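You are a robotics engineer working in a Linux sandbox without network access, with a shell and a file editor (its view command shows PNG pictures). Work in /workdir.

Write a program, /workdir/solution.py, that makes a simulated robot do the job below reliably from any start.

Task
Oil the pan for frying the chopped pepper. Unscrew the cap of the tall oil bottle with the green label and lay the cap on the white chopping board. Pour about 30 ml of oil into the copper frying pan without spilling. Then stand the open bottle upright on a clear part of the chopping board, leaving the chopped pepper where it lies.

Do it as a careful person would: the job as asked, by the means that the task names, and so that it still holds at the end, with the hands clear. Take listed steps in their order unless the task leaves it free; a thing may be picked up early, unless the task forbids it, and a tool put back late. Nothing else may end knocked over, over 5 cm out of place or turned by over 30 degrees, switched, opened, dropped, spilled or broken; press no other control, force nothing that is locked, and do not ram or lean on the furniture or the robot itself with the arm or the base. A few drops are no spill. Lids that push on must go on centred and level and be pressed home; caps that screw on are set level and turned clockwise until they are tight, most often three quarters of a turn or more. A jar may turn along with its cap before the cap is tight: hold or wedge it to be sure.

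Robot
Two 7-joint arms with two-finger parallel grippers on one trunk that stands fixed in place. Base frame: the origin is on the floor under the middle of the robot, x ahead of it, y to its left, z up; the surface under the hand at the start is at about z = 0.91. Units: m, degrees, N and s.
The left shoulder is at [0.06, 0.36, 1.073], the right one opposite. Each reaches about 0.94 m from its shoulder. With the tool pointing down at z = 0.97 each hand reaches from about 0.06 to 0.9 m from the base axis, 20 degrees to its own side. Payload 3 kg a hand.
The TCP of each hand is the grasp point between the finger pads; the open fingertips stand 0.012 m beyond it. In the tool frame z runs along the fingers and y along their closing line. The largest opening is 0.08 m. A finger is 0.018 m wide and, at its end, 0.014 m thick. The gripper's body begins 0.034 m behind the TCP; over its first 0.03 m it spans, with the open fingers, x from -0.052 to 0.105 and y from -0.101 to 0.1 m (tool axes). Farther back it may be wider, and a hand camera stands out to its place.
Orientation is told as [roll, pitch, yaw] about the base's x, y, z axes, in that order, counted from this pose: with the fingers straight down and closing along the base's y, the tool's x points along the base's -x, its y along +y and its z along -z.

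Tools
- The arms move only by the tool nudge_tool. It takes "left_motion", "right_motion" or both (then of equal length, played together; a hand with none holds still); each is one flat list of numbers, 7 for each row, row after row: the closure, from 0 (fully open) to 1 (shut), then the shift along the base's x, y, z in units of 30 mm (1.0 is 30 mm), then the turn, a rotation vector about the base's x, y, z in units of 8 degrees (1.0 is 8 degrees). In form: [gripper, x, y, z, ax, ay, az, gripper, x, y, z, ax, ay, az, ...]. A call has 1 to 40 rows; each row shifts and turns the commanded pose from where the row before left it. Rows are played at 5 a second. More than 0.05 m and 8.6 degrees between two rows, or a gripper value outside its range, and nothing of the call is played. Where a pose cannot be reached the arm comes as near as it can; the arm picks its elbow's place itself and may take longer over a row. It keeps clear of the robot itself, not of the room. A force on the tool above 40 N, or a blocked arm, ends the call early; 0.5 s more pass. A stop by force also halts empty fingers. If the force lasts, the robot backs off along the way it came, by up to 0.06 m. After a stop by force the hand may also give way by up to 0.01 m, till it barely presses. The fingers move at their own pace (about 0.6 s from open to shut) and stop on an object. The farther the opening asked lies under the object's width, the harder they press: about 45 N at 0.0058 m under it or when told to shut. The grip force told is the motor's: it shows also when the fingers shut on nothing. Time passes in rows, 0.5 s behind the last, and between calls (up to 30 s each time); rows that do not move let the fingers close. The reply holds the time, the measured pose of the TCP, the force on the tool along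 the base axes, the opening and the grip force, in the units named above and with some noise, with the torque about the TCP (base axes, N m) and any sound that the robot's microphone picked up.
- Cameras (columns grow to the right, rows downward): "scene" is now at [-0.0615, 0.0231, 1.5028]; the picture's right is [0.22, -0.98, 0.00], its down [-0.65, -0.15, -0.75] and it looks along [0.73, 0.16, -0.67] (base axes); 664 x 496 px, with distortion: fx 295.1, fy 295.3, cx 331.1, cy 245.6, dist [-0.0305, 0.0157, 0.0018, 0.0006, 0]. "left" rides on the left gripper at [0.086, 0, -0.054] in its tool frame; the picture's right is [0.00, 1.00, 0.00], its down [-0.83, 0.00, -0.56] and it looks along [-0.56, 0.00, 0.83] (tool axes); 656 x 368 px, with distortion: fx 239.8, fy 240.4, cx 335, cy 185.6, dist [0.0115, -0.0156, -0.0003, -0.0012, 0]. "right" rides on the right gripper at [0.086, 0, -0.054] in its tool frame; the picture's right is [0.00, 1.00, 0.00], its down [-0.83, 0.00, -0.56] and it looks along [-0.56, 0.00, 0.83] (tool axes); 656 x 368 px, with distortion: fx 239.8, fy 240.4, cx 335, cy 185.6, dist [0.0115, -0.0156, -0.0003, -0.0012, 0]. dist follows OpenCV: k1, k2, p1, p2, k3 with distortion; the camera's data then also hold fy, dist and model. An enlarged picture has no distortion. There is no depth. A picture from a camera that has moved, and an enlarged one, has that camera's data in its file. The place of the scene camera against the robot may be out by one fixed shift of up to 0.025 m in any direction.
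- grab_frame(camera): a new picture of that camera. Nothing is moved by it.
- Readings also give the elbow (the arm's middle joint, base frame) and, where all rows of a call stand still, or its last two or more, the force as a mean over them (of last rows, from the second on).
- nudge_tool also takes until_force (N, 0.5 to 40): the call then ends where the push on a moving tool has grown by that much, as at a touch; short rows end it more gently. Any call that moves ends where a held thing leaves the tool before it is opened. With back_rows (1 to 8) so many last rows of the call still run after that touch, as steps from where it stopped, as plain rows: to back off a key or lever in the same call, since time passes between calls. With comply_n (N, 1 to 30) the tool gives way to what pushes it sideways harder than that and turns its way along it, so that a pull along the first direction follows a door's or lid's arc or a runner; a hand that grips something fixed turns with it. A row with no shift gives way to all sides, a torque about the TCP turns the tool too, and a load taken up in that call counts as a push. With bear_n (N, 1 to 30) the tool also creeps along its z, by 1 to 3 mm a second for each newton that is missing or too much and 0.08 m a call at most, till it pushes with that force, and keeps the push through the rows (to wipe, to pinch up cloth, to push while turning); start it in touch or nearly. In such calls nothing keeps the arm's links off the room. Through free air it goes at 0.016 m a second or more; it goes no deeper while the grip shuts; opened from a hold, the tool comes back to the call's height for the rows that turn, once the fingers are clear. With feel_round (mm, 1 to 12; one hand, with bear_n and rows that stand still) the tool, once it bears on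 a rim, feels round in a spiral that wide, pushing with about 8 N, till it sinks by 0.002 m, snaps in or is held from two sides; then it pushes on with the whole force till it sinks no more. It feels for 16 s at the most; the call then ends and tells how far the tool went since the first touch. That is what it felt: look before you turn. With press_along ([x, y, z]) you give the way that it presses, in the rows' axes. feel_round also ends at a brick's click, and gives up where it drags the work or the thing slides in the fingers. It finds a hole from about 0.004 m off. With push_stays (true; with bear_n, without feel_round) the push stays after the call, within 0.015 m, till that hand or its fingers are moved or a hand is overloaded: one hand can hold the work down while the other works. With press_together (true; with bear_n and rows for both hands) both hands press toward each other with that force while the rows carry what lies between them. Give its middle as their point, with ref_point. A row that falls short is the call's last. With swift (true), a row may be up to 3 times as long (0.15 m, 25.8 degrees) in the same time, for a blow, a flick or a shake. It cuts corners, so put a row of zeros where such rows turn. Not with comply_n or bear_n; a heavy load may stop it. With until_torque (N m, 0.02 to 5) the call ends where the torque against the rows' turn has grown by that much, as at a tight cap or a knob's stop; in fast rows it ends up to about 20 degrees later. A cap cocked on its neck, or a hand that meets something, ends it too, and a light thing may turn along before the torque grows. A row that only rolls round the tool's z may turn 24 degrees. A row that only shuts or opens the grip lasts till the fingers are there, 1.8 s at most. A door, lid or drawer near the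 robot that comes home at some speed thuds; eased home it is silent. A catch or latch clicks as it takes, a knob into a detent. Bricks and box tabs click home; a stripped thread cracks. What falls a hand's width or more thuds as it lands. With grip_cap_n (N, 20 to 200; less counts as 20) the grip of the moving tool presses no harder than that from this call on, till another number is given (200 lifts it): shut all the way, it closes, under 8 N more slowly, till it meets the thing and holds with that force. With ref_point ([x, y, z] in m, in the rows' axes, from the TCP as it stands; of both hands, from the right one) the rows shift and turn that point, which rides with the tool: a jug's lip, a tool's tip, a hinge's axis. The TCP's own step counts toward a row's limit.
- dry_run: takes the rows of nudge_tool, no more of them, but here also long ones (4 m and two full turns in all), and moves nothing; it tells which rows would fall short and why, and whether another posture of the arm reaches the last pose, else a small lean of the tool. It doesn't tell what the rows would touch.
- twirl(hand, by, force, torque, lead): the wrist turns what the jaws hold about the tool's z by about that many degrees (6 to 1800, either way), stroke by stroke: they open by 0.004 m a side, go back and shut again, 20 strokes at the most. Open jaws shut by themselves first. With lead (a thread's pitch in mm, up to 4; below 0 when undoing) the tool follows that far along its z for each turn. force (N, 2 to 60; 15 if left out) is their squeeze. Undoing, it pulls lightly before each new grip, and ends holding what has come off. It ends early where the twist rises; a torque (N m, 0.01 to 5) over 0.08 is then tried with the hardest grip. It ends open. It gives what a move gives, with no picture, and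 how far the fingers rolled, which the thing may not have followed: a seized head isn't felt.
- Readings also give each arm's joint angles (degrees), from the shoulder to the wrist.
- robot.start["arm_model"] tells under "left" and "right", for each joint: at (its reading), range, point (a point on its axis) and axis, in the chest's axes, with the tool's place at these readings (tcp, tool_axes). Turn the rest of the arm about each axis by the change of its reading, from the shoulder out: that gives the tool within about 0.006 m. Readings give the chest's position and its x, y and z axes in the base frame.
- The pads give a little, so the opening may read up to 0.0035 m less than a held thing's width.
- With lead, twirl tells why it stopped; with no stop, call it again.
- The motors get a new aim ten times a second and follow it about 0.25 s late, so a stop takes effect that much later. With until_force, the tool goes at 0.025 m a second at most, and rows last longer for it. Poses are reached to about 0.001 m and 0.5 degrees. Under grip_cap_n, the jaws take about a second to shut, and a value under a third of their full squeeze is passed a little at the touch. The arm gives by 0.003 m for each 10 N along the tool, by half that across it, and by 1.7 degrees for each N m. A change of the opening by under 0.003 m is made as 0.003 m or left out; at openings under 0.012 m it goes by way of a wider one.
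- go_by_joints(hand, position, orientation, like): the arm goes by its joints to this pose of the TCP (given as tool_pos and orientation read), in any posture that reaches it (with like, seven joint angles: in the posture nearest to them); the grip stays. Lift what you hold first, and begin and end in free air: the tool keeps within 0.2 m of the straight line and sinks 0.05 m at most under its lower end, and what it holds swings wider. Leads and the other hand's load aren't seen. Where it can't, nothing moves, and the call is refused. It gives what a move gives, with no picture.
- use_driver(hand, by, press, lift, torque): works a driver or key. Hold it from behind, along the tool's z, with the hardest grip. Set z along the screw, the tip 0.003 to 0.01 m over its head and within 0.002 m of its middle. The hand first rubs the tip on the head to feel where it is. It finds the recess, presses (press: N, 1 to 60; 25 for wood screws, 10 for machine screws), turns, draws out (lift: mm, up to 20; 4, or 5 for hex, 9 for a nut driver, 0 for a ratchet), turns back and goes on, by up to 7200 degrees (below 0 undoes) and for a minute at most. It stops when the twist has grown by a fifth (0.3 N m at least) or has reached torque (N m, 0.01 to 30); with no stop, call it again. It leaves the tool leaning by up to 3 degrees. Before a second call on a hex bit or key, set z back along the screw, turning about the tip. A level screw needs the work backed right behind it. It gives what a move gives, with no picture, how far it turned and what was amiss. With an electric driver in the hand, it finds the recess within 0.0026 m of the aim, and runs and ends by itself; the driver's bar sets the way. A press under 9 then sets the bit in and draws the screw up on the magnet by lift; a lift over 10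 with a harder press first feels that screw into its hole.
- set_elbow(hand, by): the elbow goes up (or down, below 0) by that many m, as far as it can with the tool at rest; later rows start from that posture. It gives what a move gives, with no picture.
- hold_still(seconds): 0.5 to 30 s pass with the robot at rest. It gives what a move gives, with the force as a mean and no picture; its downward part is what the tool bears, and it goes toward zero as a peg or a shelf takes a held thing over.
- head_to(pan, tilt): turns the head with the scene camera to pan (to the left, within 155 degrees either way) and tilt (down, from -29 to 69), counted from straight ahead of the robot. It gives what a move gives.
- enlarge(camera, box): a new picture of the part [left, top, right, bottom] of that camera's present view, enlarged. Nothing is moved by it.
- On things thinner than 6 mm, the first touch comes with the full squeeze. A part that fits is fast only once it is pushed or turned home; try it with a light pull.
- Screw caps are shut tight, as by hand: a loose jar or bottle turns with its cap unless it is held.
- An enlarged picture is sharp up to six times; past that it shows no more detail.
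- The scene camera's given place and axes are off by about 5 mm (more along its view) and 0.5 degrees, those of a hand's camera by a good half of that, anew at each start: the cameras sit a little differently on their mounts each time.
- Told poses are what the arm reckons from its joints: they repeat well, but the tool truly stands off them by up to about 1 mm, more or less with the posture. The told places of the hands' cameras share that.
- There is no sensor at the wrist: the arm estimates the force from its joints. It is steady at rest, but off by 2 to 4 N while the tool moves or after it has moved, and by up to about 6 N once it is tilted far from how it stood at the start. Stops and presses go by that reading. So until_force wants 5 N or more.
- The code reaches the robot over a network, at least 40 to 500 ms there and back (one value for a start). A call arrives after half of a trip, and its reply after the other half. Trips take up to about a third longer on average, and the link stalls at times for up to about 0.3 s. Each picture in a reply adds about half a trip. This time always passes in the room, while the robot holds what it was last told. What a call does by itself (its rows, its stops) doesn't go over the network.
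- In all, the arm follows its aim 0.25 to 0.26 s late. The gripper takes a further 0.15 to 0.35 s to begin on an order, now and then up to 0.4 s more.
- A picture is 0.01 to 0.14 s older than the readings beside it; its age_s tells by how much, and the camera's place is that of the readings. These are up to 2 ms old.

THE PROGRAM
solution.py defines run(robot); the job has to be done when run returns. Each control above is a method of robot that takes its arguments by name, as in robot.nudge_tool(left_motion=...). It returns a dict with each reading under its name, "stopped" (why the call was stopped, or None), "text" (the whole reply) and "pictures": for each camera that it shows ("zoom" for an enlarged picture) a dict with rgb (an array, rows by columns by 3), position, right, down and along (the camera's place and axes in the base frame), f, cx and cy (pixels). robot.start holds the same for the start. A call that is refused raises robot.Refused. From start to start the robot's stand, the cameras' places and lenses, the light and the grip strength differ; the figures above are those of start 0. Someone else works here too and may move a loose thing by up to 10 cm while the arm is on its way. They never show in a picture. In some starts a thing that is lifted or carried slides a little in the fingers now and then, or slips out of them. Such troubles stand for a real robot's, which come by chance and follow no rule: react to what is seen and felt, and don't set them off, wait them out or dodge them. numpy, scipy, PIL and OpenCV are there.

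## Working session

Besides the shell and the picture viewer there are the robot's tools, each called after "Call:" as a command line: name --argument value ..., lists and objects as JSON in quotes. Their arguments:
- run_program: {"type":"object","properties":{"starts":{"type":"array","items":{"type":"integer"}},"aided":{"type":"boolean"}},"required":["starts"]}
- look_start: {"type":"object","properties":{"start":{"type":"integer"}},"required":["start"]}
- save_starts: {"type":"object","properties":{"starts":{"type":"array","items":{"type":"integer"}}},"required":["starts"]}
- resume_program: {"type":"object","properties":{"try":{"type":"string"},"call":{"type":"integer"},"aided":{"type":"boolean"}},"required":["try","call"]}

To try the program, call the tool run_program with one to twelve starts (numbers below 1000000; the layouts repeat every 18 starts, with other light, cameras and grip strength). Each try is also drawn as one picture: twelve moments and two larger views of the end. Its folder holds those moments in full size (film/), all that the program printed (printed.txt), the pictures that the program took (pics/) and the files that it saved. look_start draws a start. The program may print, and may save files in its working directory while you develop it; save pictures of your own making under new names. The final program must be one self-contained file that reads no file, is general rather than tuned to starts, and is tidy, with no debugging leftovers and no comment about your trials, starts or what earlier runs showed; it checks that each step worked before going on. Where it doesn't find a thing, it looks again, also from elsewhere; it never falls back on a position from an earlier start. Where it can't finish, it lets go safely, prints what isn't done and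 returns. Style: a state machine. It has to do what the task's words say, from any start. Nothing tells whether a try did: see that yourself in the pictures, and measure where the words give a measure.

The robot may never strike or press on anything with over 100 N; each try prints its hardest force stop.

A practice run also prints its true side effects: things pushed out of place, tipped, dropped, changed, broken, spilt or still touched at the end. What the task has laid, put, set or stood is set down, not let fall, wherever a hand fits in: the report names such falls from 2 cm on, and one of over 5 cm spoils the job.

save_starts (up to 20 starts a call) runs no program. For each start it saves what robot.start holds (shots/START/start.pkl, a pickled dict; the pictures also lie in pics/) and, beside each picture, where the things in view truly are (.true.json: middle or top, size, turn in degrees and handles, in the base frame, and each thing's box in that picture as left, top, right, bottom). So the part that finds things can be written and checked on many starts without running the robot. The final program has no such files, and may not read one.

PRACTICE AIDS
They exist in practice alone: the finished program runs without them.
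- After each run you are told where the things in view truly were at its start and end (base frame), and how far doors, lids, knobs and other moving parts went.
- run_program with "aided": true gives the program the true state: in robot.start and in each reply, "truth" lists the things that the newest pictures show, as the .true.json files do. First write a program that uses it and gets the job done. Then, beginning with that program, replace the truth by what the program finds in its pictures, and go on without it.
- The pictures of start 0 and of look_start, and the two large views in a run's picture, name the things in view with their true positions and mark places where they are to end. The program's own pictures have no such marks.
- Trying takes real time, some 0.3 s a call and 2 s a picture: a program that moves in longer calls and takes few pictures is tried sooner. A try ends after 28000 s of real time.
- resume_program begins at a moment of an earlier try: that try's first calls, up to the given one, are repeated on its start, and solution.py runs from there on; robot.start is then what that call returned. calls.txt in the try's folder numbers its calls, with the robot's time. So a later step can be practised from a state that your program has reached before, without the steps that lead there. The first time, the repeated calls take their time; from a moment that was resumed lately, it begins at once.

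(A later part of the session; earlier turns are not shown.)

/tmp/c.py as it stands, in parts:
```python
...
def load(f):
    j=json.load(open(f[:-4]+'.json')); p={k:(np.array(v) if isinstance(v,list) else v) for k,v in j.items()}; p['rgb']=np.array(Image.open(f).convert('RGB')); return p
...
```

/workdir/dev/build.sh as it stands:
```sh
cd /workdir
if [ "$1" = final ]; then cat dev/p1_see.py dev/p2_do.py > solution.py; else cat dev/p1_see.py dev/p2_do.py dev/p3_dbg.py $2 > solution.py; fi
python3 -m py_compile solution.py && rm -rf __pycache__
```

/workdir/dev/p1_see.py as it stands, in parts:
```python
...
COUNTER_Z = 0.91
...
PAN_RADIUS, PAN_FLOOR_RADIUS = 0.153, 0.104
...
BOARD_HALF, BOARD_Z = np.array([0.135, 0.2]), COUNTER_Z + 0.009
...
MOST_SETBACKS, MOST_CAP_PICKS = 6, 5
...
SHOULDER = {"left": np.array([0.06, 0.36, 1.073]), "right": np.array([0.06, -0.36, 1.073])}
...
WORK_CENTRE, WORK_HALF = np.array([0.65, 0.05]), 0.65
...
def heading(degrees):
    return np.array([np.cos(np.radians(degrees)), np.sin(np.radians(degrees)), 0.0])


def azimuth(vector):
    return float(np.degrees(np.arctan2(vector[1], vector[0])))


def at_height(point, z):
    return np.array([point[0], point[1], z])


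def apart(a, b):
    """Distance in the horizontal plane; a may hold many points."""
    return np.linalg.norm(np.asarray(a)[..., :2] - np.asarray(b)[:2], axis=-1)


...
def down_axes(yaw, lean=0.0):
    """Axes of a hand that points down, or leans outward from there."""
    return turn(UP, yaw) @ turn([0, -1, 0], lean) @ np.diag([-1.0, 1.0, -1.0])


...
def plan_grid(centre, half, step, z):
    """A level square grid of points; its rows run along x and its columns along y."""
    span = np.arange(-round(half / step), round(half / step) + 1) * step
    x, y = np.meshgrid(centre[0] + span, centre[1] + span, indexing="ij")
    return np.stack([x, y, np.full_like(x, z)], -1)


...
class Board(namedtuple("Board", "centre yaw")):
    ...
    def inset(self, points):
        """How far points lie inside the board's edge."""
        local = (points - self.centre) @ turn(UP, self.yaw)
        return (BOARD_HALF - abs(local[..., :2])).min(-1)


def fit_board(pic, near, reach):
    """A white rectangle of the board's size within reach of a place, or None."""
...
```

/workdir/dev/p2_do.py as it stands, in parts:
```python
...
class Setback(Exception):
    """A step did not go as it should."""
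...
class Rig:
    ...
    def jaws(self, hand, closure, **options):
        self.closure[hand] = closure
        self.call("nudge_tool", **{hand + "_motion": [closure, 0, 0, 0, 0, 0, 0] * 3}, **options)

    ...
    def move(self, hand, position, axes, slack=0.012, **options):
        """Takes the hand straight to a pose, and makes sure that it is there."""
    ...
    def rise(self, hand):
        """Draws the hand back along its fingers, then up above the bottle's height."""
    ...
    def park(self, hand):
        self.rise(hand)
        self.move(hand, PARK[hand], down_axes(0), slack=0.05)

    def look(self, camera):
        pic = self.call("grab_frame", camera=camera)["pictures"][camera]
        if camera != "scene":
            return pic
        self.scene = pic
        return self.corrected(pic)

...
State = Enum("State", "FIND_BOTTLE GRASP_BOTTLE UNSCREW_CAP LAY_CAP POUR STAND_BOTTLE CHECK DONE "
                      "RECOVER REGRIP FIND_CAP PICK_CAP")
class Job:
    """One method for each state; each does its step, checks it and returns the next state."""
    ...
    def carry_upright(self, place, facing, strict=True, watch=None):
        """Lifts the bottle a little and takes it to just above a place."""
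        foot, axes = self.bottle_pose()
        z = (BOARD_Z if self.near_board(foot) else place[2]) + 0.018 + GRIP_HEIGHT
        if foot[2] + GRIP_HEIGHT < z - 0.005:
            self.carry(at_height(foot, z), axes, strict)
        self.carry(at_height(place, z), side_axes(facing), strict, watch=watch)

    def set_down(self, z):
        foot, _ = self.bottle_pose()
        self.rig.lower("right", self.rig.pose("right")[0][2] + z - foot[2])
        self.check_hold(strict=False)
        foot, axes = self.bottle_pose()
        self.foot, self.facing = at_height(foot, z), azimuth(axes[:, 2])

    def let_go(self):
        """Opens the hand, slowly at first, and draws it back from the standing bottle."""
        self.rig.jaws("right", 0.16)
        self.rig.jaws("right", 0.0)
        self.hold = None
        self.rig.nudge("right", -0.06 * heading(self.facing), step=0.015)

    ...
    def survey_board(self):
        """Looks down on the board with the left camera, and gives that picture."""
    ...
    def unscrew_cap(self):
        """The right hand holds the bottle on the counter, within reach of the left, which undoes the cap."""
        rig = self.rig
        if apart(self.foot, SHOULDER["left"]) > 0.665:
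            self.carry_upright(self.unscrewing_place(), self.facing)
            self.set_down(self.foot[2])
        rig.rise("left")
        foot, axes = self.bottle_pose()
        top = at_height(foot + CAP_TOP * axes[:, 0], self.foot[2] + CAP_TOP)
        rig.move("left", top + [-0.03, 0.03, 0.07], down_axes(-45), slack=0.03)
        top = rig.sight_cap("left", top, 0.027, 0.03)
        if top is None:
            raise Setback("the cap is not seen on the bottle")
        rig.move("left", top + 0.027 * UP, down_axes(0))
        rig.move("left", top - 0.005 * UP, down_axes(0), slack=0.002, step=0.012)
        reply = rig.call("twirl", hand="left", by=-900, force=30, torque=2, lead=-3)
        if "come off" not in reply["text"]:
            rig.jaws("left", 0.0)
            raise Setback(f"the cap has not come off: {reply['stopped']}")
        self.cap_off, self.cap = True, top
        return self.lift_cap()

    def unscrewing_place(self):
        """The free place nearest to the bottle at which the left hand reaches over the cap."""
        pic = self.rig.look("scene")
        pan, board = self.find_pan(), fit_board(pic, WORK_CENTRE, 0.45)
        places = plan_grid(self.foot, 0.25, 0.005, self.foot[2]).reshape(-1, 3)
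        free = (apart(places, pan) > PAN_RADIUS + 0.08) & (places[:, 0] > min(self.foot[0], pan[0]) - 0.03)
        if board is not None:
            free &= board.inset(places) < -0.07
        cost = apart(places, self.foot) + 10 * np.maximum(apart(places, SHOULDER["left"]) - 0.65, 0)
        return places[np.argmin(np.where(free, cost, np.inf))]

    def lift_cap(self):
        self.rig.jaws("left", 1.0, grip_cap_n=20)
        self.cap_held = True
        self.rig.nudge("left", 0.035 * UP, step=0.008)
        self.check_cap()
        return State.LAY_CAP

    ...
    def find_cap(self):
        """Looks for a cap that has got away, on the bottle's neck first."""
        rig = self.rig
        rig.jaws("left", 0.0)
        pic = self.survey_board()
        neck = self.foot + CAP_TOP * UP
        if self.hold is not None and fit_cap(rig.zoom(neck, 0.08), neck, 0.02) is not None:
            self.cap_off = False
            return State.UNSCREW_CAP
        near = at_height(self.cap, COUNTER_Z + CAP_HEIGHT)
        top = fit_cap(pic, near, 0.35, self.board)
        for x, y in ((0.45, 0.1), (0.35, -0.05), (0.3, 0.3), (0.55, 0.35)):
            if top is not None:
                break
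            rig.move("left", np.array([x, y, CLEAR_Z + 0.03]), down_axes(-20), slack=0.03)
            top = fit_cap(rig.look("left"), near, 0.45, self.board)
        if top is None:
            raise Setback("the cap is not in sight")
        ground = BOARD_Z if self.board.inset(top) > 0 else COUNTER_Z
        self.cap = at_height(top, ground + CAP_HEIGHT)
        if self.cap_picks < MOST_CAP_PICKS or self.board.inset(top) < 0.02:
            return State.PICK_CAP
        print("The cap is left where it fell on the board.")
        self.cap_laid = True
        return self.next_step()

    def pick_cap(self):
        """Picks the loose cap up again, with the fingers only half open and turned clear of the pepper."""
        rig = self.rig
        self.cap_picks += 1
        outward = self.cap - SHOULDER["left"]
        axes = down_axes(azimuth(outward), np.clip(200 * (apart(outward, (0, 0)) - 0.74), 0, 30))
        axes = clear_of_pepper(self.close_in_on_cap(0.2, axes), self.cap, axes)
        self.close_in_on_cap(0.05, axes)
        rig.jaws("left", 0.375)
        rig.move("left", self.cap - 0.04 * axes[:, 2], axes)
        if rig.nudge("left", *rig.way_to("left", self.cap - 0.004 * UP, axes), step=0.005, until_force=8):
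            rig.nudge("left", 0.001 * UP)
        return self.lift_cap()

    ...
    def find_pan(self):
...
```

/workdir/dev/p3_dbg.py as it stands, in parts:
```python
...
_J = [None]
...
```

```bash
cd /workdir; cat dev/p1_see.py
```

```text
"""Oil the pan: unscrew the bottle, lay the cap on the board, pour 30 ml, stand the bottle on the board.

The right hand holds the bottle from the side, the left hand works the cap and looks at the board.
The scene camera follows the bottle by its label and gauges the oil by the size of the puddle.
"""
import itertools
from collections import Counter, namedtuple
from enum import Enum

import cv2
import numpy as np
from scipy import ndimage, optimize
from scipy.spatial.transform import Rotation

# Sizes of the things, in m. Heights on the bottle count from its foot.
COUNTER_Z = 0.91
BOTTLE_HALF = 0.031
LABEL_HALF, LABEL_SPAN = 0.026, (0.031, 0.165)
PLAQUE_HALF, PLAQUE_SPAN = 0.0225, (0.127, 0.157)
CAP_RADIUS, CAP_HEIGHT, CAP_TOP, SEAL_HEIGHT = 0.014, 0.020, 0.291, 0.005
PAN_RADIUS, PAN_FLOOR_RADIUS = 0.153, 0.104
PAN_RIM_Z, PAN_FLOOR_Z = COUNTER_Z + 0.048, COUNTER_Z + 0.005
BOARD_HALF, BOARD_Z = np.array([0.135, 0.2]), COUNTER_Z + 0.009
OIL_FILM = 0.0023

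# What is asked for, and how the work is done.
OIL_ML, OIL_SHORT_ML, OIL_OVER_ML = 30.0, 2.5, 6.0
FLOW_LAG_S = 2.9
MOST_SETBACKS, MOST_CAP_PICKS = 6, 5
GRIP_HEIGHT, GRIP_GAP = 0.115, 0.005
POUR_FACING, STAND_FACING = 115.0, 75.0
CLEAR_Z = COUNTER_Z + 0.36
SHOULDER = {"left": np.array([0.06, 0.36, 1.073]), "right": np.array([0.06, -0.36, 1.073])}
PARK = {"left": np.array([0.36, 0.5, 1.33]), "right": np.array([0.42, -0.42, 1.33])}
HEAD_POSES = [(8, 40), (-20, 40), (35, 40), (8, 55), (8, 25)]
WORK_CENTRE, WORK_HALF = np.array([0.65, 0.05]), 0.65
UP = np.array([0.0, 0.0, 1.0])


# ---------------------------------------------------------------- geometry

def heading(degrees):
    return np.array([np.cos(np.radians(degrees)), np.sin(np.radians(degrees)), 0.0])


def azimuth(vector):
    return float(np.degrees(np.arctan2(vector[1], vector[0])))


def at_height(point, z):
    return np.array([point[0], point[1], z])


def apart(a, b):
    """Distance in the horizontal plane; a may hold many points."""
    return np.linalg.norm(np.asarray(a)[..., :2] - np.asarray(b)[:2], axis=-1)


def turn(axis, degrees):
    return Rotation.from_rotvec(np.asarray(axis, float) * degrees, degrees=True).as_matrix()


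def side_axes(facing, tilt=0.0):
    """Axes of the bottle and of the hand round it: x up the bottle, z along the fingers, label toward -y."""
    ahead = heading(facing)
    return np.column_stack([UP, np.cross(ahead, UP), ahead]) @ turn([0, -1, 0], tilt)


def down_axes(yaw, lean=0.0):
    """Axes of a hand that points down, or leans outward from there."""
    return turn(UP, yaw) @ turn([0, -1, 0], lean) @ np.diag([-1.0, 1.0, -1.0])


# ---------------------------------------------------------------- pictures

def project(pic, points):
    offset = np.asarray(points) - pic["position"]
    depth = np.maximum(offset @ pic["along"], 1e-3)
    x, y = offset @ pic["right"] / depth, offset @ pic["down"] / depth
    if pic.get("dist") is not None:
        k1, k2, p1, p2, k3 = pic["dist"]
        r2 = np.minimum(x * x + y * y, 3.0)
        gain = 1 + r2 * (k1 + r2 * (k2 + r2 * k3))
        x, y = (x * gain + 2 * p1 * x * y + p2 * (r2 + 2 * x * x),
                y * gain + 2 * p2 * x * y + p1 * (r2 + 2 * y * y))
    return np.stack([pic["cx"] + pic["f"] * x, pic["cy"] + pic.get("fy", pic["f"]) * y], -1)


def sample(pic, layer, points):
    """Values of a layer of the picture at points in the room; zero outside the picture."""
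    pixels = project(pic, points)
    return ndimage.map_coordinates(layer, [pixels[..., 1], pixels[..., 0]], order=1)


def plan_grid(centre, half, step, z):
    """A level square grid of points; its rows run along x and its columns along y."""
    span = np.arange(-round(half / step), round(half / step) + 1) * step
    x, y = np.meshgrid(centre[0] + span, centre[1] + span, indexing="ij")
    return np.stack([x, y, np.full_like(x, z)], -1)


def log_colours(pic, blur=0.8):
    smooth = cv2.GaussianBlur(pic["rgb"].astype(np.float32), (0, 0), blur)
    return cv2.split(np.log(smooth + 4))


def ramp(values, low, high):
    return np.clip((values - low) / (high - low), 0, 1)


def greenness(pic):
    red, green, blue = log_colours(pic)
    return ramp(green - red, -0.05, 0.30) * ramp(green - blue, 0.05, 0.25)


def goldness(pic):
    red, green, blue = log_colours(pic)
    return ramp(1.6 * green - 0.6 * red - blue, 0.35, 0.75) * ramp(red - green, -0.05, 0.10)


def brassiness(pic):
    """The duller colour of the cap's wall, which stands out only against white."""
    red, green, blue = log_colours(pic)
    return ramp(1.6 * green - 0.6 * red - blue, 0.08, 0.30) * ramp(red - green, 0.0, 0.15)


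def darkness(pic):
    """What is darker than the white round it, and not green."""
    red, green, blue = log_colours(pic)
    darker = cv2.morphologyEx(blue, cv2.MORPH_BLACKHAT, np.ones((81, 81), np.uint8))
    return ramp(darker, 0.3, 0.8) * ramp(red - green, -0.05, 0.10)


def whiteness(pic):
    red, green, blue = log_colours(pic)
    return ramp(blue - red, -0.62, -0.38) * ramp(blue - min(np.median(green), 4.6), -0.35, 0.05)


def correlation(values, pattern):
    """How well the last axis of values follows the pattern, from -1 to 1."""
    pattern = (pattern - pattern.mean()) / pattern.std()
    return values @ pattern / len(pattern) / (values.std(-1) + 0.05)


def climb(score, start, steps):
    """The nearest maximum of score, and its value."""
    steps = np.asarray(steps, float)
    simplex = np.vstack([np.zeros(len(steps)), np.eye(len(steps))])
    best = optimize.minimize(lambda k: -score(start + k * steps), simplex[0], method="Nelder-Mead",
                             options={"initial_simplex": simplex, "xatol": 0.02, "fatol": 1e-4})
    return start + best.x * steps, -best.fun


def best_climb(score, starts, steps):
    return max((climb(score, start, steps) for start in starts), key=lambda fit: fit[1])


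def peak(scores):
    return np.unravel_index(np.argmax(scores), scores.shape)


# ---------------------------------------------------------------- the bottle

def label_pattern(step, margin):
    """Points on and round the label, in the bottle's axes, and which of them are green."""
    side, up = np.meshgrid(np.arange(-LABEL_HALF - margin + step / 2, LABEL_HALF + margin, step),
                           np.arange(LABEL_SPAN[0] - margin + step / 2, LABEL_SPAN[1] + margin, step))
    sheet = (abs(side) < LABEL_HALF) & (up > LABEL_SPAN[0]) & (up < LABEL_SPAN[1])
    plaque = (abs(side) < PLAQUE_HALF) & (up > PLAQUE_SPAN[0]) & (up < PLAQUE_SPAN[1])
    lettering = (abs(side) < 0.02) & (up > 0.085) & (up < 0.121)
    points = np.stack([up, np.full_like(up, -BOTTLE_HALF), side], -1)
    return points[~lettering], (sheet & ~plaque)[~lettering].astype(float)


ROUGH_LABEL, FINE_LABEL = label_pattern(0.0087, 0.0174), label_pattern(0.002, 0.006)


def label_match(pic, green, foot, axes, pattern=FINE_LABEL):
    """How well the picture shows the label of a bottle in this pose; foot may hold many places."""
    points, is_green = pattern
    return correlation(sample(pic, green, np.asarray(foot)[..., None, :] + points @ axes.T), is_green)


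def spot_bottle(pic):
    """Rough foot of the standing bottle anywhere on the counter, or None."""
    green = greenness(pic)
    feet = plan_grid(WORK_CENTRE, WORK_HALF, 0.008, COUNTER_Z).reshape(-1, 3)
    feet = feet[sample(pic, green, feet + [-BOTTLE_HALF, 0, 0.075]) > 0.3]
    if not len(feet):
        return None
    scores = label_match(pic, green, feet, side_axes(90), ROUGH_LABEL)
    return feet[np.argmax(scores)] if scores.max() > 0.3 else None


def fit_standing_bottle(pic, near, facings):
    """Foot and facing of the bottle that stands near a place, or None."""
    green = greenness(pic)
    feet = plan_grid(near, 0.036, 0.004, near[2]).reshape(-1, 3)
    scores = np.array([label_match(pic, green, feet, side_axes(f), ROUGH_LABEL) for f in facings])
    starts = [np.r_[feet[np.argmax(row), :2], f] for row, f in zip(scores, facings)]
    best, score = best_climb(lambda q: label_match(pic, green, at_height(q, near[2]), side_axes(q[2])), starts,
                             [0.003, 0.003, 4])
    return (at_height(best, near[2]), best[2]) if score > 0.5 else None


class Hold(namedtuple("Hold", "height gap lean")):
    """How the bottle sits in the fingers: the TCP's height on it, its axis beyond the TCP, its lean outward."""

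    def bottle_pose(self, tool_position, tool_axes):
        axes = tool_axes @ turn([0, -1, 0], self.lean)
        return tool_position + axes @ [-self.height, 0, self.gap], axes

    def tool_pose(self, foot, axes):
        return foot - axes @ [-self.height, 0, self.gap], axes @ turn([0, 1, 0], self.lean)

    def well_seated(self):
        return abs(self.height - GRIP_HEIGHT) < 0.014 and self.gap < 0.016 and abs(self.lean) < 8


def fit_hold(pic, tool_pose, last):
    """How the bottle now sits in the fingers, or None if its label is not there."""
    green = greenness(pic)
    seats = np.array(list(itertools.product(np.arange(0.07, 0.23, 0.005), [0], np.arange(-0.013, 0.036, 0.006))))

    def rough(lean):
        axes = tool_pose[1] @ turn([0, -1, 0], lean)
        scores = label_match(pic, green, tool_pose[0] + (seats * [-1, 0, 1]) @ axes.T, axes, ROUGH_LABEL)
        return scores.max(), *seats[np.argmax(scores), ::2], lean

    def fine(start):
        return climb(lambda q: label_match(pic, green, *Hold(*q).bottle_pose(*tool_pose)), np.array(start),
                     [0.003, 0.002, 2])

    near, near_score = fine(last)
    far, far_score = fine(max(map(rough, range(-40, 41, 5)))[1:])
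    if max(near_score, far_score) < 0.3:
        return None
    return Hold(*(far if far_score > near_score + 0.04 else near))


# ---------------------------------------------------------------- the cap

RING = np.array([heading(degrees) for degrees in range(0, 360, 10)])


def cap_match(pic, layer, top, radius=CAP_RADIUS, height=CAP_HEIGHT, offsets=(0.0005, 0.001, 0.002, 0.003)):
    """How well the picture shows the outline of an upright cap; top may hold many places."""
    lower_rim = ((pic["position"] - top) @ RING.T > 0)[..., None] * UP
    offsets = np.r_[-np.array(offsets), offsets]
    points = np.concatenate([top[..., None, :] + RING * (radius + offset) - height * lower_rim
                             for offset in offsets], -2)
    return correlation(sample(pic, layer, points), np.repeat(offsets < 0, len(RING)).astype(float))


def fit_outline(pic, layer, tops, least_radius):
    """Middle of the top of a cap that stands out in a layer of the picture, near one of these places, or None."""
    tops = tops[sample(pic, layer, tops) > 0.2]
    if not len(tops):
        return None
    rough = tops[np.argmax(cap_match(pic, layer, tops, offsets=(0.003, 0.006, 0.01)))]
    best, score = climb(lambda q: cap_match(pic, layer, at_height(q, rough[2]), q[2], q[3]),
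                        np.r_[rough[:2], CAP_RADIUS, CAP_HEIGHT], [0.002, 0.002, -0.001, 0.002])
    return at_height(best, rough[2]) if score > 0.5 and least_radius < best[2] < CAP_RADIUS + 0.004 else None


def fit_cap(pic, near, reach, board=None):
    """The cap within reach of a place and at its height, or None. On a board it may lie any way up."""
    tops = plan_grid(near, reach, 0.003, near[2]).reshape(-1, 3)
    top = None if board is None else fit_outline(pic, darkness(pic), tops[board.inset(tops) > 0.01], 0.012)
    return fit_outline(pic, goldness(pic), tops, 0.010) if top is None else top


def fit_camera_shift(pic, foot, seen_foot, facing):
    """What to add to the camera's place so that it shows label and cap over the bottle's known foot."""
    green, gold = greenness(pic), goldness(pic)
    ray = seen_foot + 0.14 * UP - pic["position"]
    basis = np.column_stack([pic["right"], pic["down"], ray / np.linalg.norm(ray)])

    def match(q):
        place = seen_foot + basis @ q[:3]
        return (label_match(pic, green, place, side_axes(q[3]))
                + cap_match(pic, gold, place + CAP_TOP * UP, height=CAP_HEIGHT + SEAL_HEIGHT))

    starts = [np.r_[0.0, 0.0, depth, facing] for depth in np.linspace(-0.075, 0.05, 6)]
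    best, _ = best_climb(match, starts, [0.002, 0.002, 0.01, 2])
    return foot - (seen_foot + basis @ best[:3])


def clear_of_pepper(pic, cap, axes):
    """These axes of a hand, rolled so that its fingers come down beside the cap on the least green."""
    green = greenness(pic)
    tips = np.concatenate([plan_grid((0, side), 0.012, 0.002, 0).reshape(-1, 3) for side in (-0.028, 0.028)])

    def hindrance(roll):
        places = (tips @ (axes @ turn(UP, roll)).T) * [1, 1, 0] + cap - 0.015 * UP
        return sample(pic, green, places).mean() + 0.0002 * abs(roll)

    return axes @ turn(UP, min(range(-50, 51, 10), key=hindrance))


def cap_offset(pic, position, axes):
    """How far the cap between the fingers stands to one side of the TCP."""
    sideways = np.arange(-0.04, 0.04, 0.001)
    brass = sample(pic, brassiness(pic), position + np.outer(sideways, axes[:, 1]))
    return sideways @ brass / (brass.sum() + 1e-6)


# ---------------------------------------------------------------- the pan and the oil in it

def fit_pan(pic, near, reach):
    """Middle of the pan's rim: a circle of its size, bright and orange inside, or None."""
    step = 0.002
    grid = plan_grid(near, reach + PAN_RADIUS + 0.01, step, PAN_RIM_Z)
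    red, _, blue = log_colours(pic)
    seen = sample(pic, np.ones_like(red), grid) > 0.99
    plan = cv2.GaussianBlur(sample(pic, 2 * red - blue, grid), (0, 0), 1.0)
    slopes = np.gradient(plan) * ndimage.binary_erosion(seen, iterations=5)
    slopes = slopes / (np.hypot(*slopes) + 0.02)
    kernel = plan_grid((0, 0), PAN_RADIUS + 0.01, step, 0)
    radius = np.maximum(apart(kernel, (0, 0)), step)
    rim = np.exp(-0.5 * ((radius - PAN_RADIUS) / 0.002) ** 2)
    scores = sum(cv2.filter2D(slopes[i].astype(float), -1, -kernel[..., i] / radius * rim / rim.sum(),
                              borderType=cv2.BORDER_CONSTANT) for i in (0, 1))
    orange = cv2.blur(sample(pic, red - blue, grid), (90, 90))
    scores[(orange < 0.6) | (apart(grid, near) > reach)] = 0
    return grid[peak(scores)] if scores.max() > 0.25 else None


class Gauge:
    """Oil in the pan: it lies as a film of even depth, and takes the blue out of the copper under it."""
    STEP = 0.001

    def __init__(self, dry_pic, pan):
        self.grid = plan_grid((0, 0), PAN_FLOOR_RADIUS, self.STEP, PAN_FLOOR_Z)
        radius = apart(self.grid, (0, 0))
        self.floor = radius < PAN_FLOOR_RADIUS - 0.004
        self.edge = self.floor & (radius > PAN_FLOOR_RADIUS - 0.014)
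        self.middle = radius < 0.045
        self.dry = self.yellowness(dry_pic, pan)

    def yellowness(self, pic, pan):
        red, _, blue = log_colours(pic, 1.5)
        return sample(pic, red - blue, self.grid + at_height(pan, 0))

    def puddle(self, wet):
        wet = cv2.morphologyEx((wet & self.floor).astype(np.uint8), cv2.MORPH_OPEN, np.ones((7, 7), np.uint8))
        parts, _ = ndimage.label(ndimage.binary_fill_holes(wet))
        return np.isin(parts, parts[self.middle]) & (parts > 0)

    def millilitres(self, pic, pan):
        change = self.yellowness(pic, pan) - self.dry
        change -= np.clip(np.median(change[self.edge]), -0.1, 0.1)
        core = self.puddle(change > 0.2)
        if not core.any():
            return 0.0
        area = self.puddle(change > np.median(change[core]) / 2).sum() * self.STEP ** 2
        return float(area * OIL_FILM * 1e6)


# ---------------------------------------------------------------- the board

class Board(namedtuple("Board", "centre yaw")):
    """Where the chopping board lies."""

    def inset(self, points):
        """How far points lie inside the board's edge."""
        local = (points - self.centre) @ turn(UP, self.yaw)
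        return (BOARD_HALF - abs(local[..., :2])).min(-1)


def fit_board(pic, near, reach):
    """A white rectangle of the board's size within reach of a place, or None."""
    step = 0.005
    grid = plan_grid(near, reach + 0.26, step, BOARD_Z)
    white = whiteness(pic)
    plan = sample(pic, white, grid)
    kernel = plan_grid((0, 0), 0.26, step, 0)
    fits = []
    for yaw in range(-90, 90, 4):
        inset = Board(np.zeros(3), yaw).inset(kernel)
        inside, outside = (inset > 0) & (inset < 0.04), (inset < 0) & (inset > -0.02)
        scores = cv2.filter2D(plan, -1, inside / inside.sum() - outside / outside.sum(),
                              borderType=cv2.BORDER_CONSTANT)
        scores[apart(grid, near) > reach] = 0
        fits.append((scores.max(), *grid[peak(scores)][:2], yaw))
    score, *rough = max(fits)
    if score < 0.45:
        return None
    points = plan_grid((0, 0), 0.21, 0.003, 0).reshape(-1, 3)
    inset = Board(np.zeros(3), 0).inset(points)
    points, inside = points[abs(inset) < 0.008], (inset[abs(inset) < 0.008] > 0).astype(float)
    best, _ = climb(lambda q: correlation(sample(pic, white, at_height(q, BOARD_Z) + points @ turn(UP, q[2]).T),
                                          inside), np.array(rough), [0.004, 0.004, 2])
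    return Board(at_height(best, BOARD_Z), best[2])


def clearance(pic, centre, half):
    """Points at the board's height, and for each the distance to the nearest that is not bare and white."""
    step = 0.0015
    grid = plan_grid(centre, half, step, BOARD_Z)
    blue = sample(pic, log_colours(pic)[2], grid)
    specks = cv2.morphologyEx(blue, cv2.MORPH_BLACKHAT, np.ones((9, 9), np.uint8)) > 0.3
    bare = (sample(pic, whiteness(pic), grid) > 0.3) & ~specks
    return grid, ndimage.distance_transform_edt(np.pad(bare, 1))[1:-1, 1:-1] * step
```

View /workdir/start0/pics/000_scene.png

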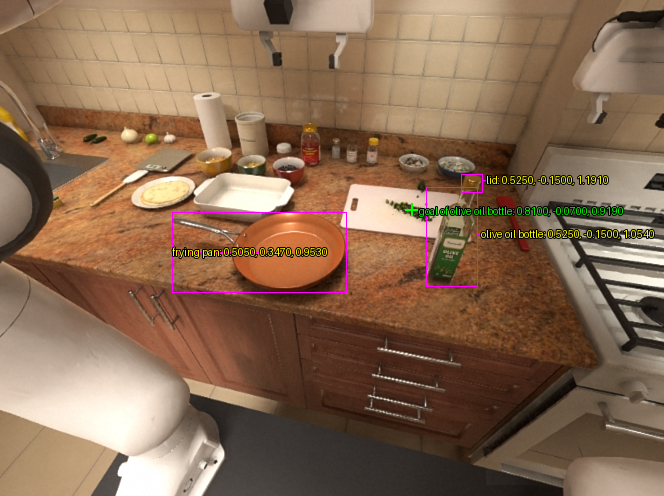

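```bash
cd /workdir; ls runs | tail -30; cat dev/x_drop.py; cat dev/p3_dbg.py; cat dev/tr.sh; cat dev/mont.py
```

```text
045_start1002
045_start1003
045_start1004
045_start1005
045_start1006
045_start1007
045_start1008
045_start1009
045_start1010
045_start1011
046_start1007
047_start0
047_start1
047_start4
047_start5
047_start7
047_start8
048_start2000
048_start2001
048_start2002
048_start2003
048_start2004
048_start2005
048_start2006
048_start2007
048_start2008
048_start2009
048_start2010
048_start2011
049_start2001

class _Stop(Exception): pass
_cc = Job.check_cap; _K = [0, 0]
def _drop(s):
    _K[0] += 1
    if _K[0] == _K[1]:
        print("DROP at", s.rig.pose("left")[0]); s.rig.jaws("left", 0.0); s.rig.jaws("left", 1.0)
    _cc(s)
Job.check_cap = _drop
def _stop(s): s.rig.park("left"); s.rig.look("left"); s.rig.look("scene"); raise _Stop
Job.pour = _stop
_run2 = run
def run(robot):
    _K[1] = 3
    try: _run2(robot)
    except _Stop: print("reached POUR")


# ---- development only
import pickle as _pk
np.set_printoptions(precision=3, suppress=True, linewidth=200)
_LOG = []; _TR = open("trace.txt", "w")
def _t(*a): print(*a, file=_TR, flush=True)
def _fmt(v):
    if isinstance(v, dict): return "pic"
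    if isinstance(v, (tuple, list)): return "(" + ", ".join(_fmt(x) for x in v) + ")"
    if isinstance(v, np.ndarray): return str(v) if v.size < 5 else "arr"
    return f"{v:.3f}" if isinstance(v, float) else str(v)
_N = [0]; _SC = [0]; _ST = ["-"]
_climb = climb
def climb(*a):
    r = _climb(*a); _SC[0] = r[1]; return r
def _wrap(name):
    f = globals()[name]
    def g(*a, **k):
        r = f(*a, **k); _t("   ", _N[0], name, "->", _fmt(r), f"s{_SC[0]:.2f}")
        if name not in ("fit_hold", "fit_pan") or r is None: _LOG.append((_N[0], _ST[0], name, [tuple(x) if isinstance(x, tuple) else None if callable(x) else x for x in a], None if name == "clearance" else tuple(r) if isinstance(r, tuple) else r))
        return r
    globals()[name] = g
for _n in "spot_bottle fit_standing_bottle fit_camera_shift fit_hold fit_cap cap_offset fit_pan fit_board clearance".split(): _wrap(_n)
_call = Rig.call
def _c(s, control, **k):
    r = _call(s, control, **k); _N[0] += 1; t = s.readings
    if control not in ("enlarge", "grab_frame"):
        h = "left" if "left_motion" in k or k.get("hand") == "left" else "right"
        _t(_N[0], control, t["time_s"], h[0], t[h + "_tool_pos"], t[h + "_orientation"], "F", t[h + "_contact_force"], "w", t[h + "_gripper_width"], "q", np.round(t[h + "_joint angles"]).astype(int), r["stopped"] or "")
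    for l in r["text"].split("\n"):
        if l.startswith("sound") or "heard" in l: _t("SOUND", l); print("SOUND", _N[0], _ST[0], l)
    return r
Rig.call = _c
_ml = Gauge.millilitres; _V = []
def _m(s, pic, pan):
    v = _ml(s, pic, pan); _t("    ML", round(v, 1), "tilt", round(_J[0].tilt(), 1)); _V.append(f"{_J[0].tilt():.1f}:{v:.1f}") if v > 0 else None; return v
Gauge.millilitres = _m
_J = [None]
def _ws(name):
    f = getattr(Job, name)
    def g(s):
        _J[0] = s; _ST[0] = name; _t("STATE", name, _N[0])
        try: return f(s)
        except Setback as e: _t("SETBACK", e); print("at call", _N[0], end=" "); raise
    setattr(Job, name, g)
for _s in State:
    if _s is not State.DONE: _ws(_s.name.lower())
def _level(j, tag):
    p = j.rig.call("enlarge", camera="right", box=[215, 60, 455, 368])["pictures"]["zoom"]; _LOG.append((_N[0], tag, "level", [p, j.foot, j.facing], j.oil))
_g = Job.grasp_bottle; _k = Job.check
Job.grasp_bottle = lambda s: (_level(s, "before"), _g(s))[1]
Job.check = lambda s: (_level(s, "after"), _k(s))[1]
_run = run
def run(robot):
    try: _run(robot)
    finally:
        print(" ".join(_V)); _pk.dump(_LOG, open("log.pkl", "wb"))
# usage: tr.sh run from to
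awk -v a=$2 -v b=$3 '{n=($1=="STATE")?$3:$1; if(n+0>0) c=n+0; if(c>=a&&c<=b) print}' /workdir/runs/$1/trace.txt | sed 's/nudge_tool/n/; s/ q \[[^]]*\]//' | cut -c1-150
import sys, numpy as np
from PIL import Image, ImageDraw
def mont(files,cols=3,w=None,out='/tmp/m.png',labels=None):
    ims=[Image.open(f).convert('RGB') if isinstance(f,str) else Image.fromarray(f) for f in files]
    if w: ims=[i.resize((w,int(i.height*w/i.width)),Image.LANCZOS) for i in ims]
    W=max(i.width for i in ims); rows=[ims[i:i+cols] for i in range(0,len(ims),cols)]
    H=[max(i.height for i in r) for r in rows]
    M=Image.new('RGB',(W*min(cols,len(ims)),sum(H))); d=ImageDraw.Draw(M); k=0
    for j,r in enumerate(rows):
        for i,im in enumerate(r):
            M.paste(im,(W*i,sum(H[:j])))
            lab=labels[k] if labels else (files[k].split('/')[-1] if isinstance(files[k],str) else str(k))
            d.text((W*i+3,sum(H[:j])+2),lab,fill=(0,255,255)); k+=1
    M.save(out)
if __name__=='__main__':
    mont(sys.argv[3:],int(sys.argv[1]),int(sys.argv[2]))
```

```bash
cd /workdir; cp dev/p2_do.py /tmp/p2_before.py; python3 - <<'E'
p='dev/p2_do.py'; s=open(p).read()
old=s[s.index('    def unscrewing_place(self):'):s.index('    def lift_cap(self):')]
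s=s.replace(old,'')
s=s.replace('''        if apart(self.foot, SHOULDER["left"]) > 0.665:
            self.carry_upright(self.unscrewing_place(), self.facing)
            self.set_down(self.foot[2])
''','''        self.shift_bottle(lambda places: apart(places, SHOULDER["left"]) - 0.65)
''')
s=s.replace('''    def let_go(self):
''','''    def shift_bottle(self, misfit):
        """If the held bottle's place misfits, stands it on the nearest free place of the counter that does not."""
        if self.hold is None or misfit(self.foot) < 0.015:
            return
        board = self.board or fit_board(self.rig.look("scene"), WORK_CENTRE, 0.45)
        pan = self.find_pan()
        places = plan_grid(self.foot, 0.2, 0.005, COUNTER_Z).reshape(-1, 3)
        free = (apart(places, pan) > PAN_RADIUS + 0.08) & (places[:, 0] > min(self.foot[0], pan[0] - 0.03) - 0.001)
        if board is not None:
            free &= board.inset(places) < -0.07
        cost = apart(places, self.foot) + 10 * np.maximum(misfit(places), 0)
        self.carry_upright(places[np.argmin(np.where(free, cost, np.inf))], self.facing)
        self.set_down(COUNTER_Z)

    def let_go(self):
''')
s=s.replace('''        """Picks the loose cap up again, with the fingers only half open and turned clear of the pepper."""
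        rig = self.rig
        self.cap_picks += 1
        outward = self.cap - SHOULDER["left"]
''','''        """Takes the bottle out of the left arm's way and picks the loose cap up, the fingers clear of the pepper."""
        rig = self.rig
        outward = self.cap - SHOULDER["left"]
        self.shift_bottle(lambda places: 0.23 - (places - self.cap) @ heading(azimuth(outward) - 90))
        self.cap_picks += 1
''')
s=s.replace('''        if self.cap_picks < MOST_CAP_PICKS or self.board.inset(top) < 0.02:
            return State.PICK_CAP
        print("The cap is left where it fell on the board.")
''','''        if self.board.inset(top) < 0.02 or (self.cap_picks < MOST_CAP_PICKS and not self.bottle_stood):
            return State.PICK_CAP
        print("The cap is left where it lies on the board.")
''')
open(p,'w').write(s)
E
diff /tmp/p2_before.py dev/p2_do.py; cat runs/048_start2001/printed.txt; cat runs/048_start2001/calls.txt | sed -n 55,100p | cut -c1-130; cat dev/x_res.py dev/x_desc.py
```

```text
291a292,305
>     def shift_bottle(self, misfit):
>         """If the held bottle's place misfits, stands it on the nearest free place of the counter that does not."""
>         if self.hold is None or misfit(self.foot) < 0.015:
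>             return
>         board = self.board or fit_board(self.rig.look("scene"), WORK_CENTRE, 0.45)
>         pan = self.find_pan()
>         places = plan_grid(self.foot, 0.2, 0.005, COUNTER_Z).reshape(-1, 3)
>         free = (apart(places, pan) > PAN_RADIUS + 0.08) & (places[:, 0] > min(self.foot[0], pan[0] - 0.03) - 0.001)
>         if board is not None:
>             free &= board.inset(places) < -0.07
>         cost = apart(places, self.foot) + 10 * np.maximum(misfit(places), 0)
>         self.carry_upright(places[np.argmin(np.where(free, cost, np.inf))], self.facing)
>         self.set_down(COUNTER_Z)
> 
335,337c349
<         if apart(self.foot, SHOULDER["left"]) > 0.665:
<             self.carry_upright(self.unscrewing_place(), self.facing)
<             self.set_down(self.foot[2])
---
>         self.shift_bottle(lambda places: apart(places, SHOULDER["left"]) - 0.65)
354,364d365
<     def unscrewing_place(self):
<         """The free place nearest to the bottle at which the left hand reaches over the cap."""
<         pic = self.rig.look("scene")
<         pan, board = self.find_pan(), fit_board(pic, WORK_CENTRE, 0.45)
<         places = plan_grid(self.foot, 0.25, 0.005, self.foot[2]).reshape(-1, 3)
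<         free = (apart(places, pan) > PAN_RADIUS + 0.08) & (places[:, 0] > min(self.foot[0], pan[0]) - 0.03)
<         if board is not None:
<             free &= board.inset(places) < -0.07
<         cost = apart(places, self.foot) + 10 * np.maximum(apart(places, SHOULDER["left"]) - 0.65, 0)
<         return places[np.argmin(np.where(free, cost, np.inf))]
< 
446c447
<         if self.cap_picks < MOST_CAP_PICKS or self.board.inset(top) < 0.02:
---
>         if self.board.inset(top) < 0.02 or (self.cap_picks < MOST_CAP_PICKS and not self.bottle_stood):
448c449
<         print("The cap is left where it fell on the board.")
---
>         print("The cap is left where it lies on the board.")
453c454
<         """Picks the loose cap up again, with the fingers only half open and turned clear of the pepper."""
---
>         """Takes the bottle out of the left arm's way and picks the loose cap up, the fingers clear of the pepper."""
455d455
<         self.cap_picks += 1
456a457,458
>         self.shift_bottle(lambda places: 0.23 - (places - self.cap) @ heading(azimuth(outward) - 90))
>         self.cap_picks += 1
UNSCREW_CAP: the bottle is not seen well seated in the fingers.
LAY_CAP: the left hand was stopped: stopped in row 14 (left hand): the held thing left the tool; the commanded pose is now the measured one.
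FIND_CAP: the cap is not in the left hand.
FIND_CAP: the cap is not in the left hand.
LAY_CAP: the left hand was stopped: stopped in row 8 (left hand): the held thing left the tool; the commanded pose is now the measured one.
FIND_CAP: the cap is not where it was seen.
FIND_CAP: the cap is not where it was seen.
FIND_CAP: the cap is not where it was seen.
FIND_CAP: the cap is not where it was seen.
FIND_CAP: the cap is not where it was seen.
Not done: laying the cap on the board; pouring 30 ml (about 0 ml are in the pan); standing the bottle on the board.
55 55.4 s enlarge
56 60.5 s nudge_tool
57 62.2 s nudge_tool
58 62.3 s grab_frame
59 66.5 s nudge_tool
60 66.6 s grab_frame
61 69.0 s nudge_tool
62 70.8 s nudge_tool
63 105.9 s twirl
64 107.0 s nudge_tool
65 109.2 s nudge_tool
66 110.2 s nudge_tool
67 110.2 s grab_frame
68 114.2 s nudge_tool
69 115.8 s hold_still
70 115.8 s enlarge
71 117.7 s nudge_tool
72 117.8 s grab_frame
73 119.0 s nudge_tool
74 119.0 s grab_frame
75 119.4 s enlarge
76 122.1 s nudge_tool
77 122.1 s grab_frame
78 124.4 s nudge_tool
79 124.4 s grab_frame
80 125.3 s nudge_tool
81 127.2 s nudge_tool
82 127.9 s nudge_tool
83 133.9 s nudge_tool
84 136.1 s nudge_tool
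85 137.7 s hold_still
86 137.7 s enlarge
87 140.0 s nudge_tool
88 142.4 s nudge_tool
89 144.8 s nudge_tool
90 146.7 s nudge_tool
91 146.8 s grab_frame
92 147.2 s enlarge
93 151.0 s nudge_tool
94 151.1 s grab_frame
95 153.3 s nudge_tool
96 153.4 s grab_frame
97 154.2 s nudge_tool
98 156.7 s nudge_tool
99 157.4 s nudge_tool
100 163.4 s nudge_tool

FLOW_LAG_S = 4.5; LEAST_TRICKLE_ML = 16
def run(robot):
    robot.start["pictures"] = dict(robot.start.get("pictures") or {}, scene=None)
    job = Job(robot); _J[0] = job; rig = job.rig; rig.closure["right"] = 1.0; rig.look("scene")
    job.hold = Hold(GRIP_HEIGHT, GRIP_GAP, 0.0); job.cap_off = job.cap_laid = True
    foot, ax = job.bottle_pose(); job.foot = at_height(foot, COUNTER_Z)
    sf, fa = fit_standing_bottle(rig.zoom(foot + .11 * UP, .15), foot, [azimuth(ax[:, 2])])
    sh, _ = fit_camera_shift(rig.zoom(foot + .11 * UP, .15), foot, sf, fa); rig.scene_shift = sh; print(sh)
    try: job.pour()
    finally: print(" ".join(_V))

def run(robot):
    robot.start["pictures"] = dict(robot.start.get("pictures") or {}, scene=None)
    rig = Rig(robot); rig.closure["right"] = 1.0
    p, ax = rig.pose("left"); print(p, rig.readings["left_orientation"], rig.readings["left_contact_force"], rig.readings["left_joint angles"])
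    aim = p + 0.04 * ax[:, 2] - 0.004 * UP
    for k in range(3):
        s = rig.nudge("left", *rig.way_to("left", aim, ax), step=0.005, until_force=8)
        print(s and s[:40], rig.pose("left")[0], aim, rig.readings["left_contact_force"], rig.readings["left_moment"], rig.readings["left_elbow"])
        rig.call("hold_still", seconds=1); print("   rest", rig.readings["left_contact_force"], "right", rig.readings["right_contact_force"])
        if k == 0: rig.look("left"); rig.look("scene"); rig.zoom(rig.pose("left")[0] + [-0.1, 0, 0.1], 0.25)
        if not s: break
```

```bash
cd /workdir; cat > dev/x_drop2.py <<'E'

class _Stop(Exception): pass
_lay = Job.lay_cap; _K = [0]
_T = [(0.22, 0.0), (0.11, 0.02), (0.08, 0.12), (0.27, 0.03), (0.0, 0.11), (0.22, -0.05)]
def _lay2(s):
    _K[0] += 1
    if _K[0] > 1: return _lay(s)
    rig = s.rig; _J[0] = s
    k = int(abs(rig.robot.start["left_tool_pos"][0]) * 1e4) % 6
    foot0 = s.foot.copy(); s.survey_board()
    target = at_height(foot0[:2] + _T[k], BOARD_Z + 0.03); print("TARGET", k, target, "foot", foot0)
    s.carry_upright(foot0 + [0, -0.16, 0], s.facing); s.set_down(COUNTER_Z)
    outward = target - SHOULDER["left"]
    axes = down_axes(azimuth(outward), np.clip(200 * (apart(outward, (0, 0)) - 0.74), 0, 30))
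    for h in (0.2, 0.0): rig.move("left", target - h * axes[:, 2], axes, slack=0.03)
    rig.jaws("left", 0.0); s.cap = target; rig.rise("left")
    s.carry_upright(foot0, s.facing); s.set_down(COUNTER_Z)
    raise Setback("test")
Job.lay_cap = _lay2
def _stop(s): s.rig.park("left"); s.rig.look("scene"); print("foot", s.foot, "cap", s.cap); raise _Stop
Job.pour = _stop
_run2 = run
def run(robot):
    try: _run2(robot)
    except _Stop: print("reached POUR")
E
sh dev/build.sh dev dev/x_drop2.py; python3 - <<'E'
import pickle,glob
for f in sorted(glob.glob('/workdir/shots/*/start.pkl'), key=lambda f:int(f.split('/')[-2])):
    d=pickle.load(open(f,'rb')); print(f.split('/')[-2], int(abs(d["left_tool_pos"][0])*1e4)%6, end='; ')
E
```

```text
0 1; 1 1; 2 5; 3 5; 4 0; 5 3; 6 5; 7 4; 8 4; 9 3; 10 2; 11 4; 12 2; 13 4; 14 4; 15 4; 16 5; 17 3; 18 1; 19 5; 20 1; 21 0; 22 1; 23 5; 24 4; 25 3; 26 1; 27 2; 28 5; 29 4; 30 4; 31 1; 32 0; 33 0; 34 0; 35 2; 36 3; 37 0; 38 1; 39 5; 40 3; 41 3; 42 3; 43 1; 44 4; 45 5; 46 3; 47 5; 48 5; 49 3; 50 4; 51 2; 52 2; 53 1; 54 1; 55 0; 56 1; 57 3; 58 0; 59 2; 60 1; 61 3; 62 3; 63 1; 64 0; 65 1; 66 3; 67 4; 68 0; 69 5; 70 2; 71 5; 72 5; 73 2; 74 1; 75 0; 76 4; 77 2; 78 5; 79 4; 80 3; 81 1; 82 2; 83 3; 84 2; 85 4; 86 2; 87 2; 88 2; 89 4; 90 2; 91 2; 92 3; 93 4; 94 5; 95 1; 96 2; 97 3; 
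```

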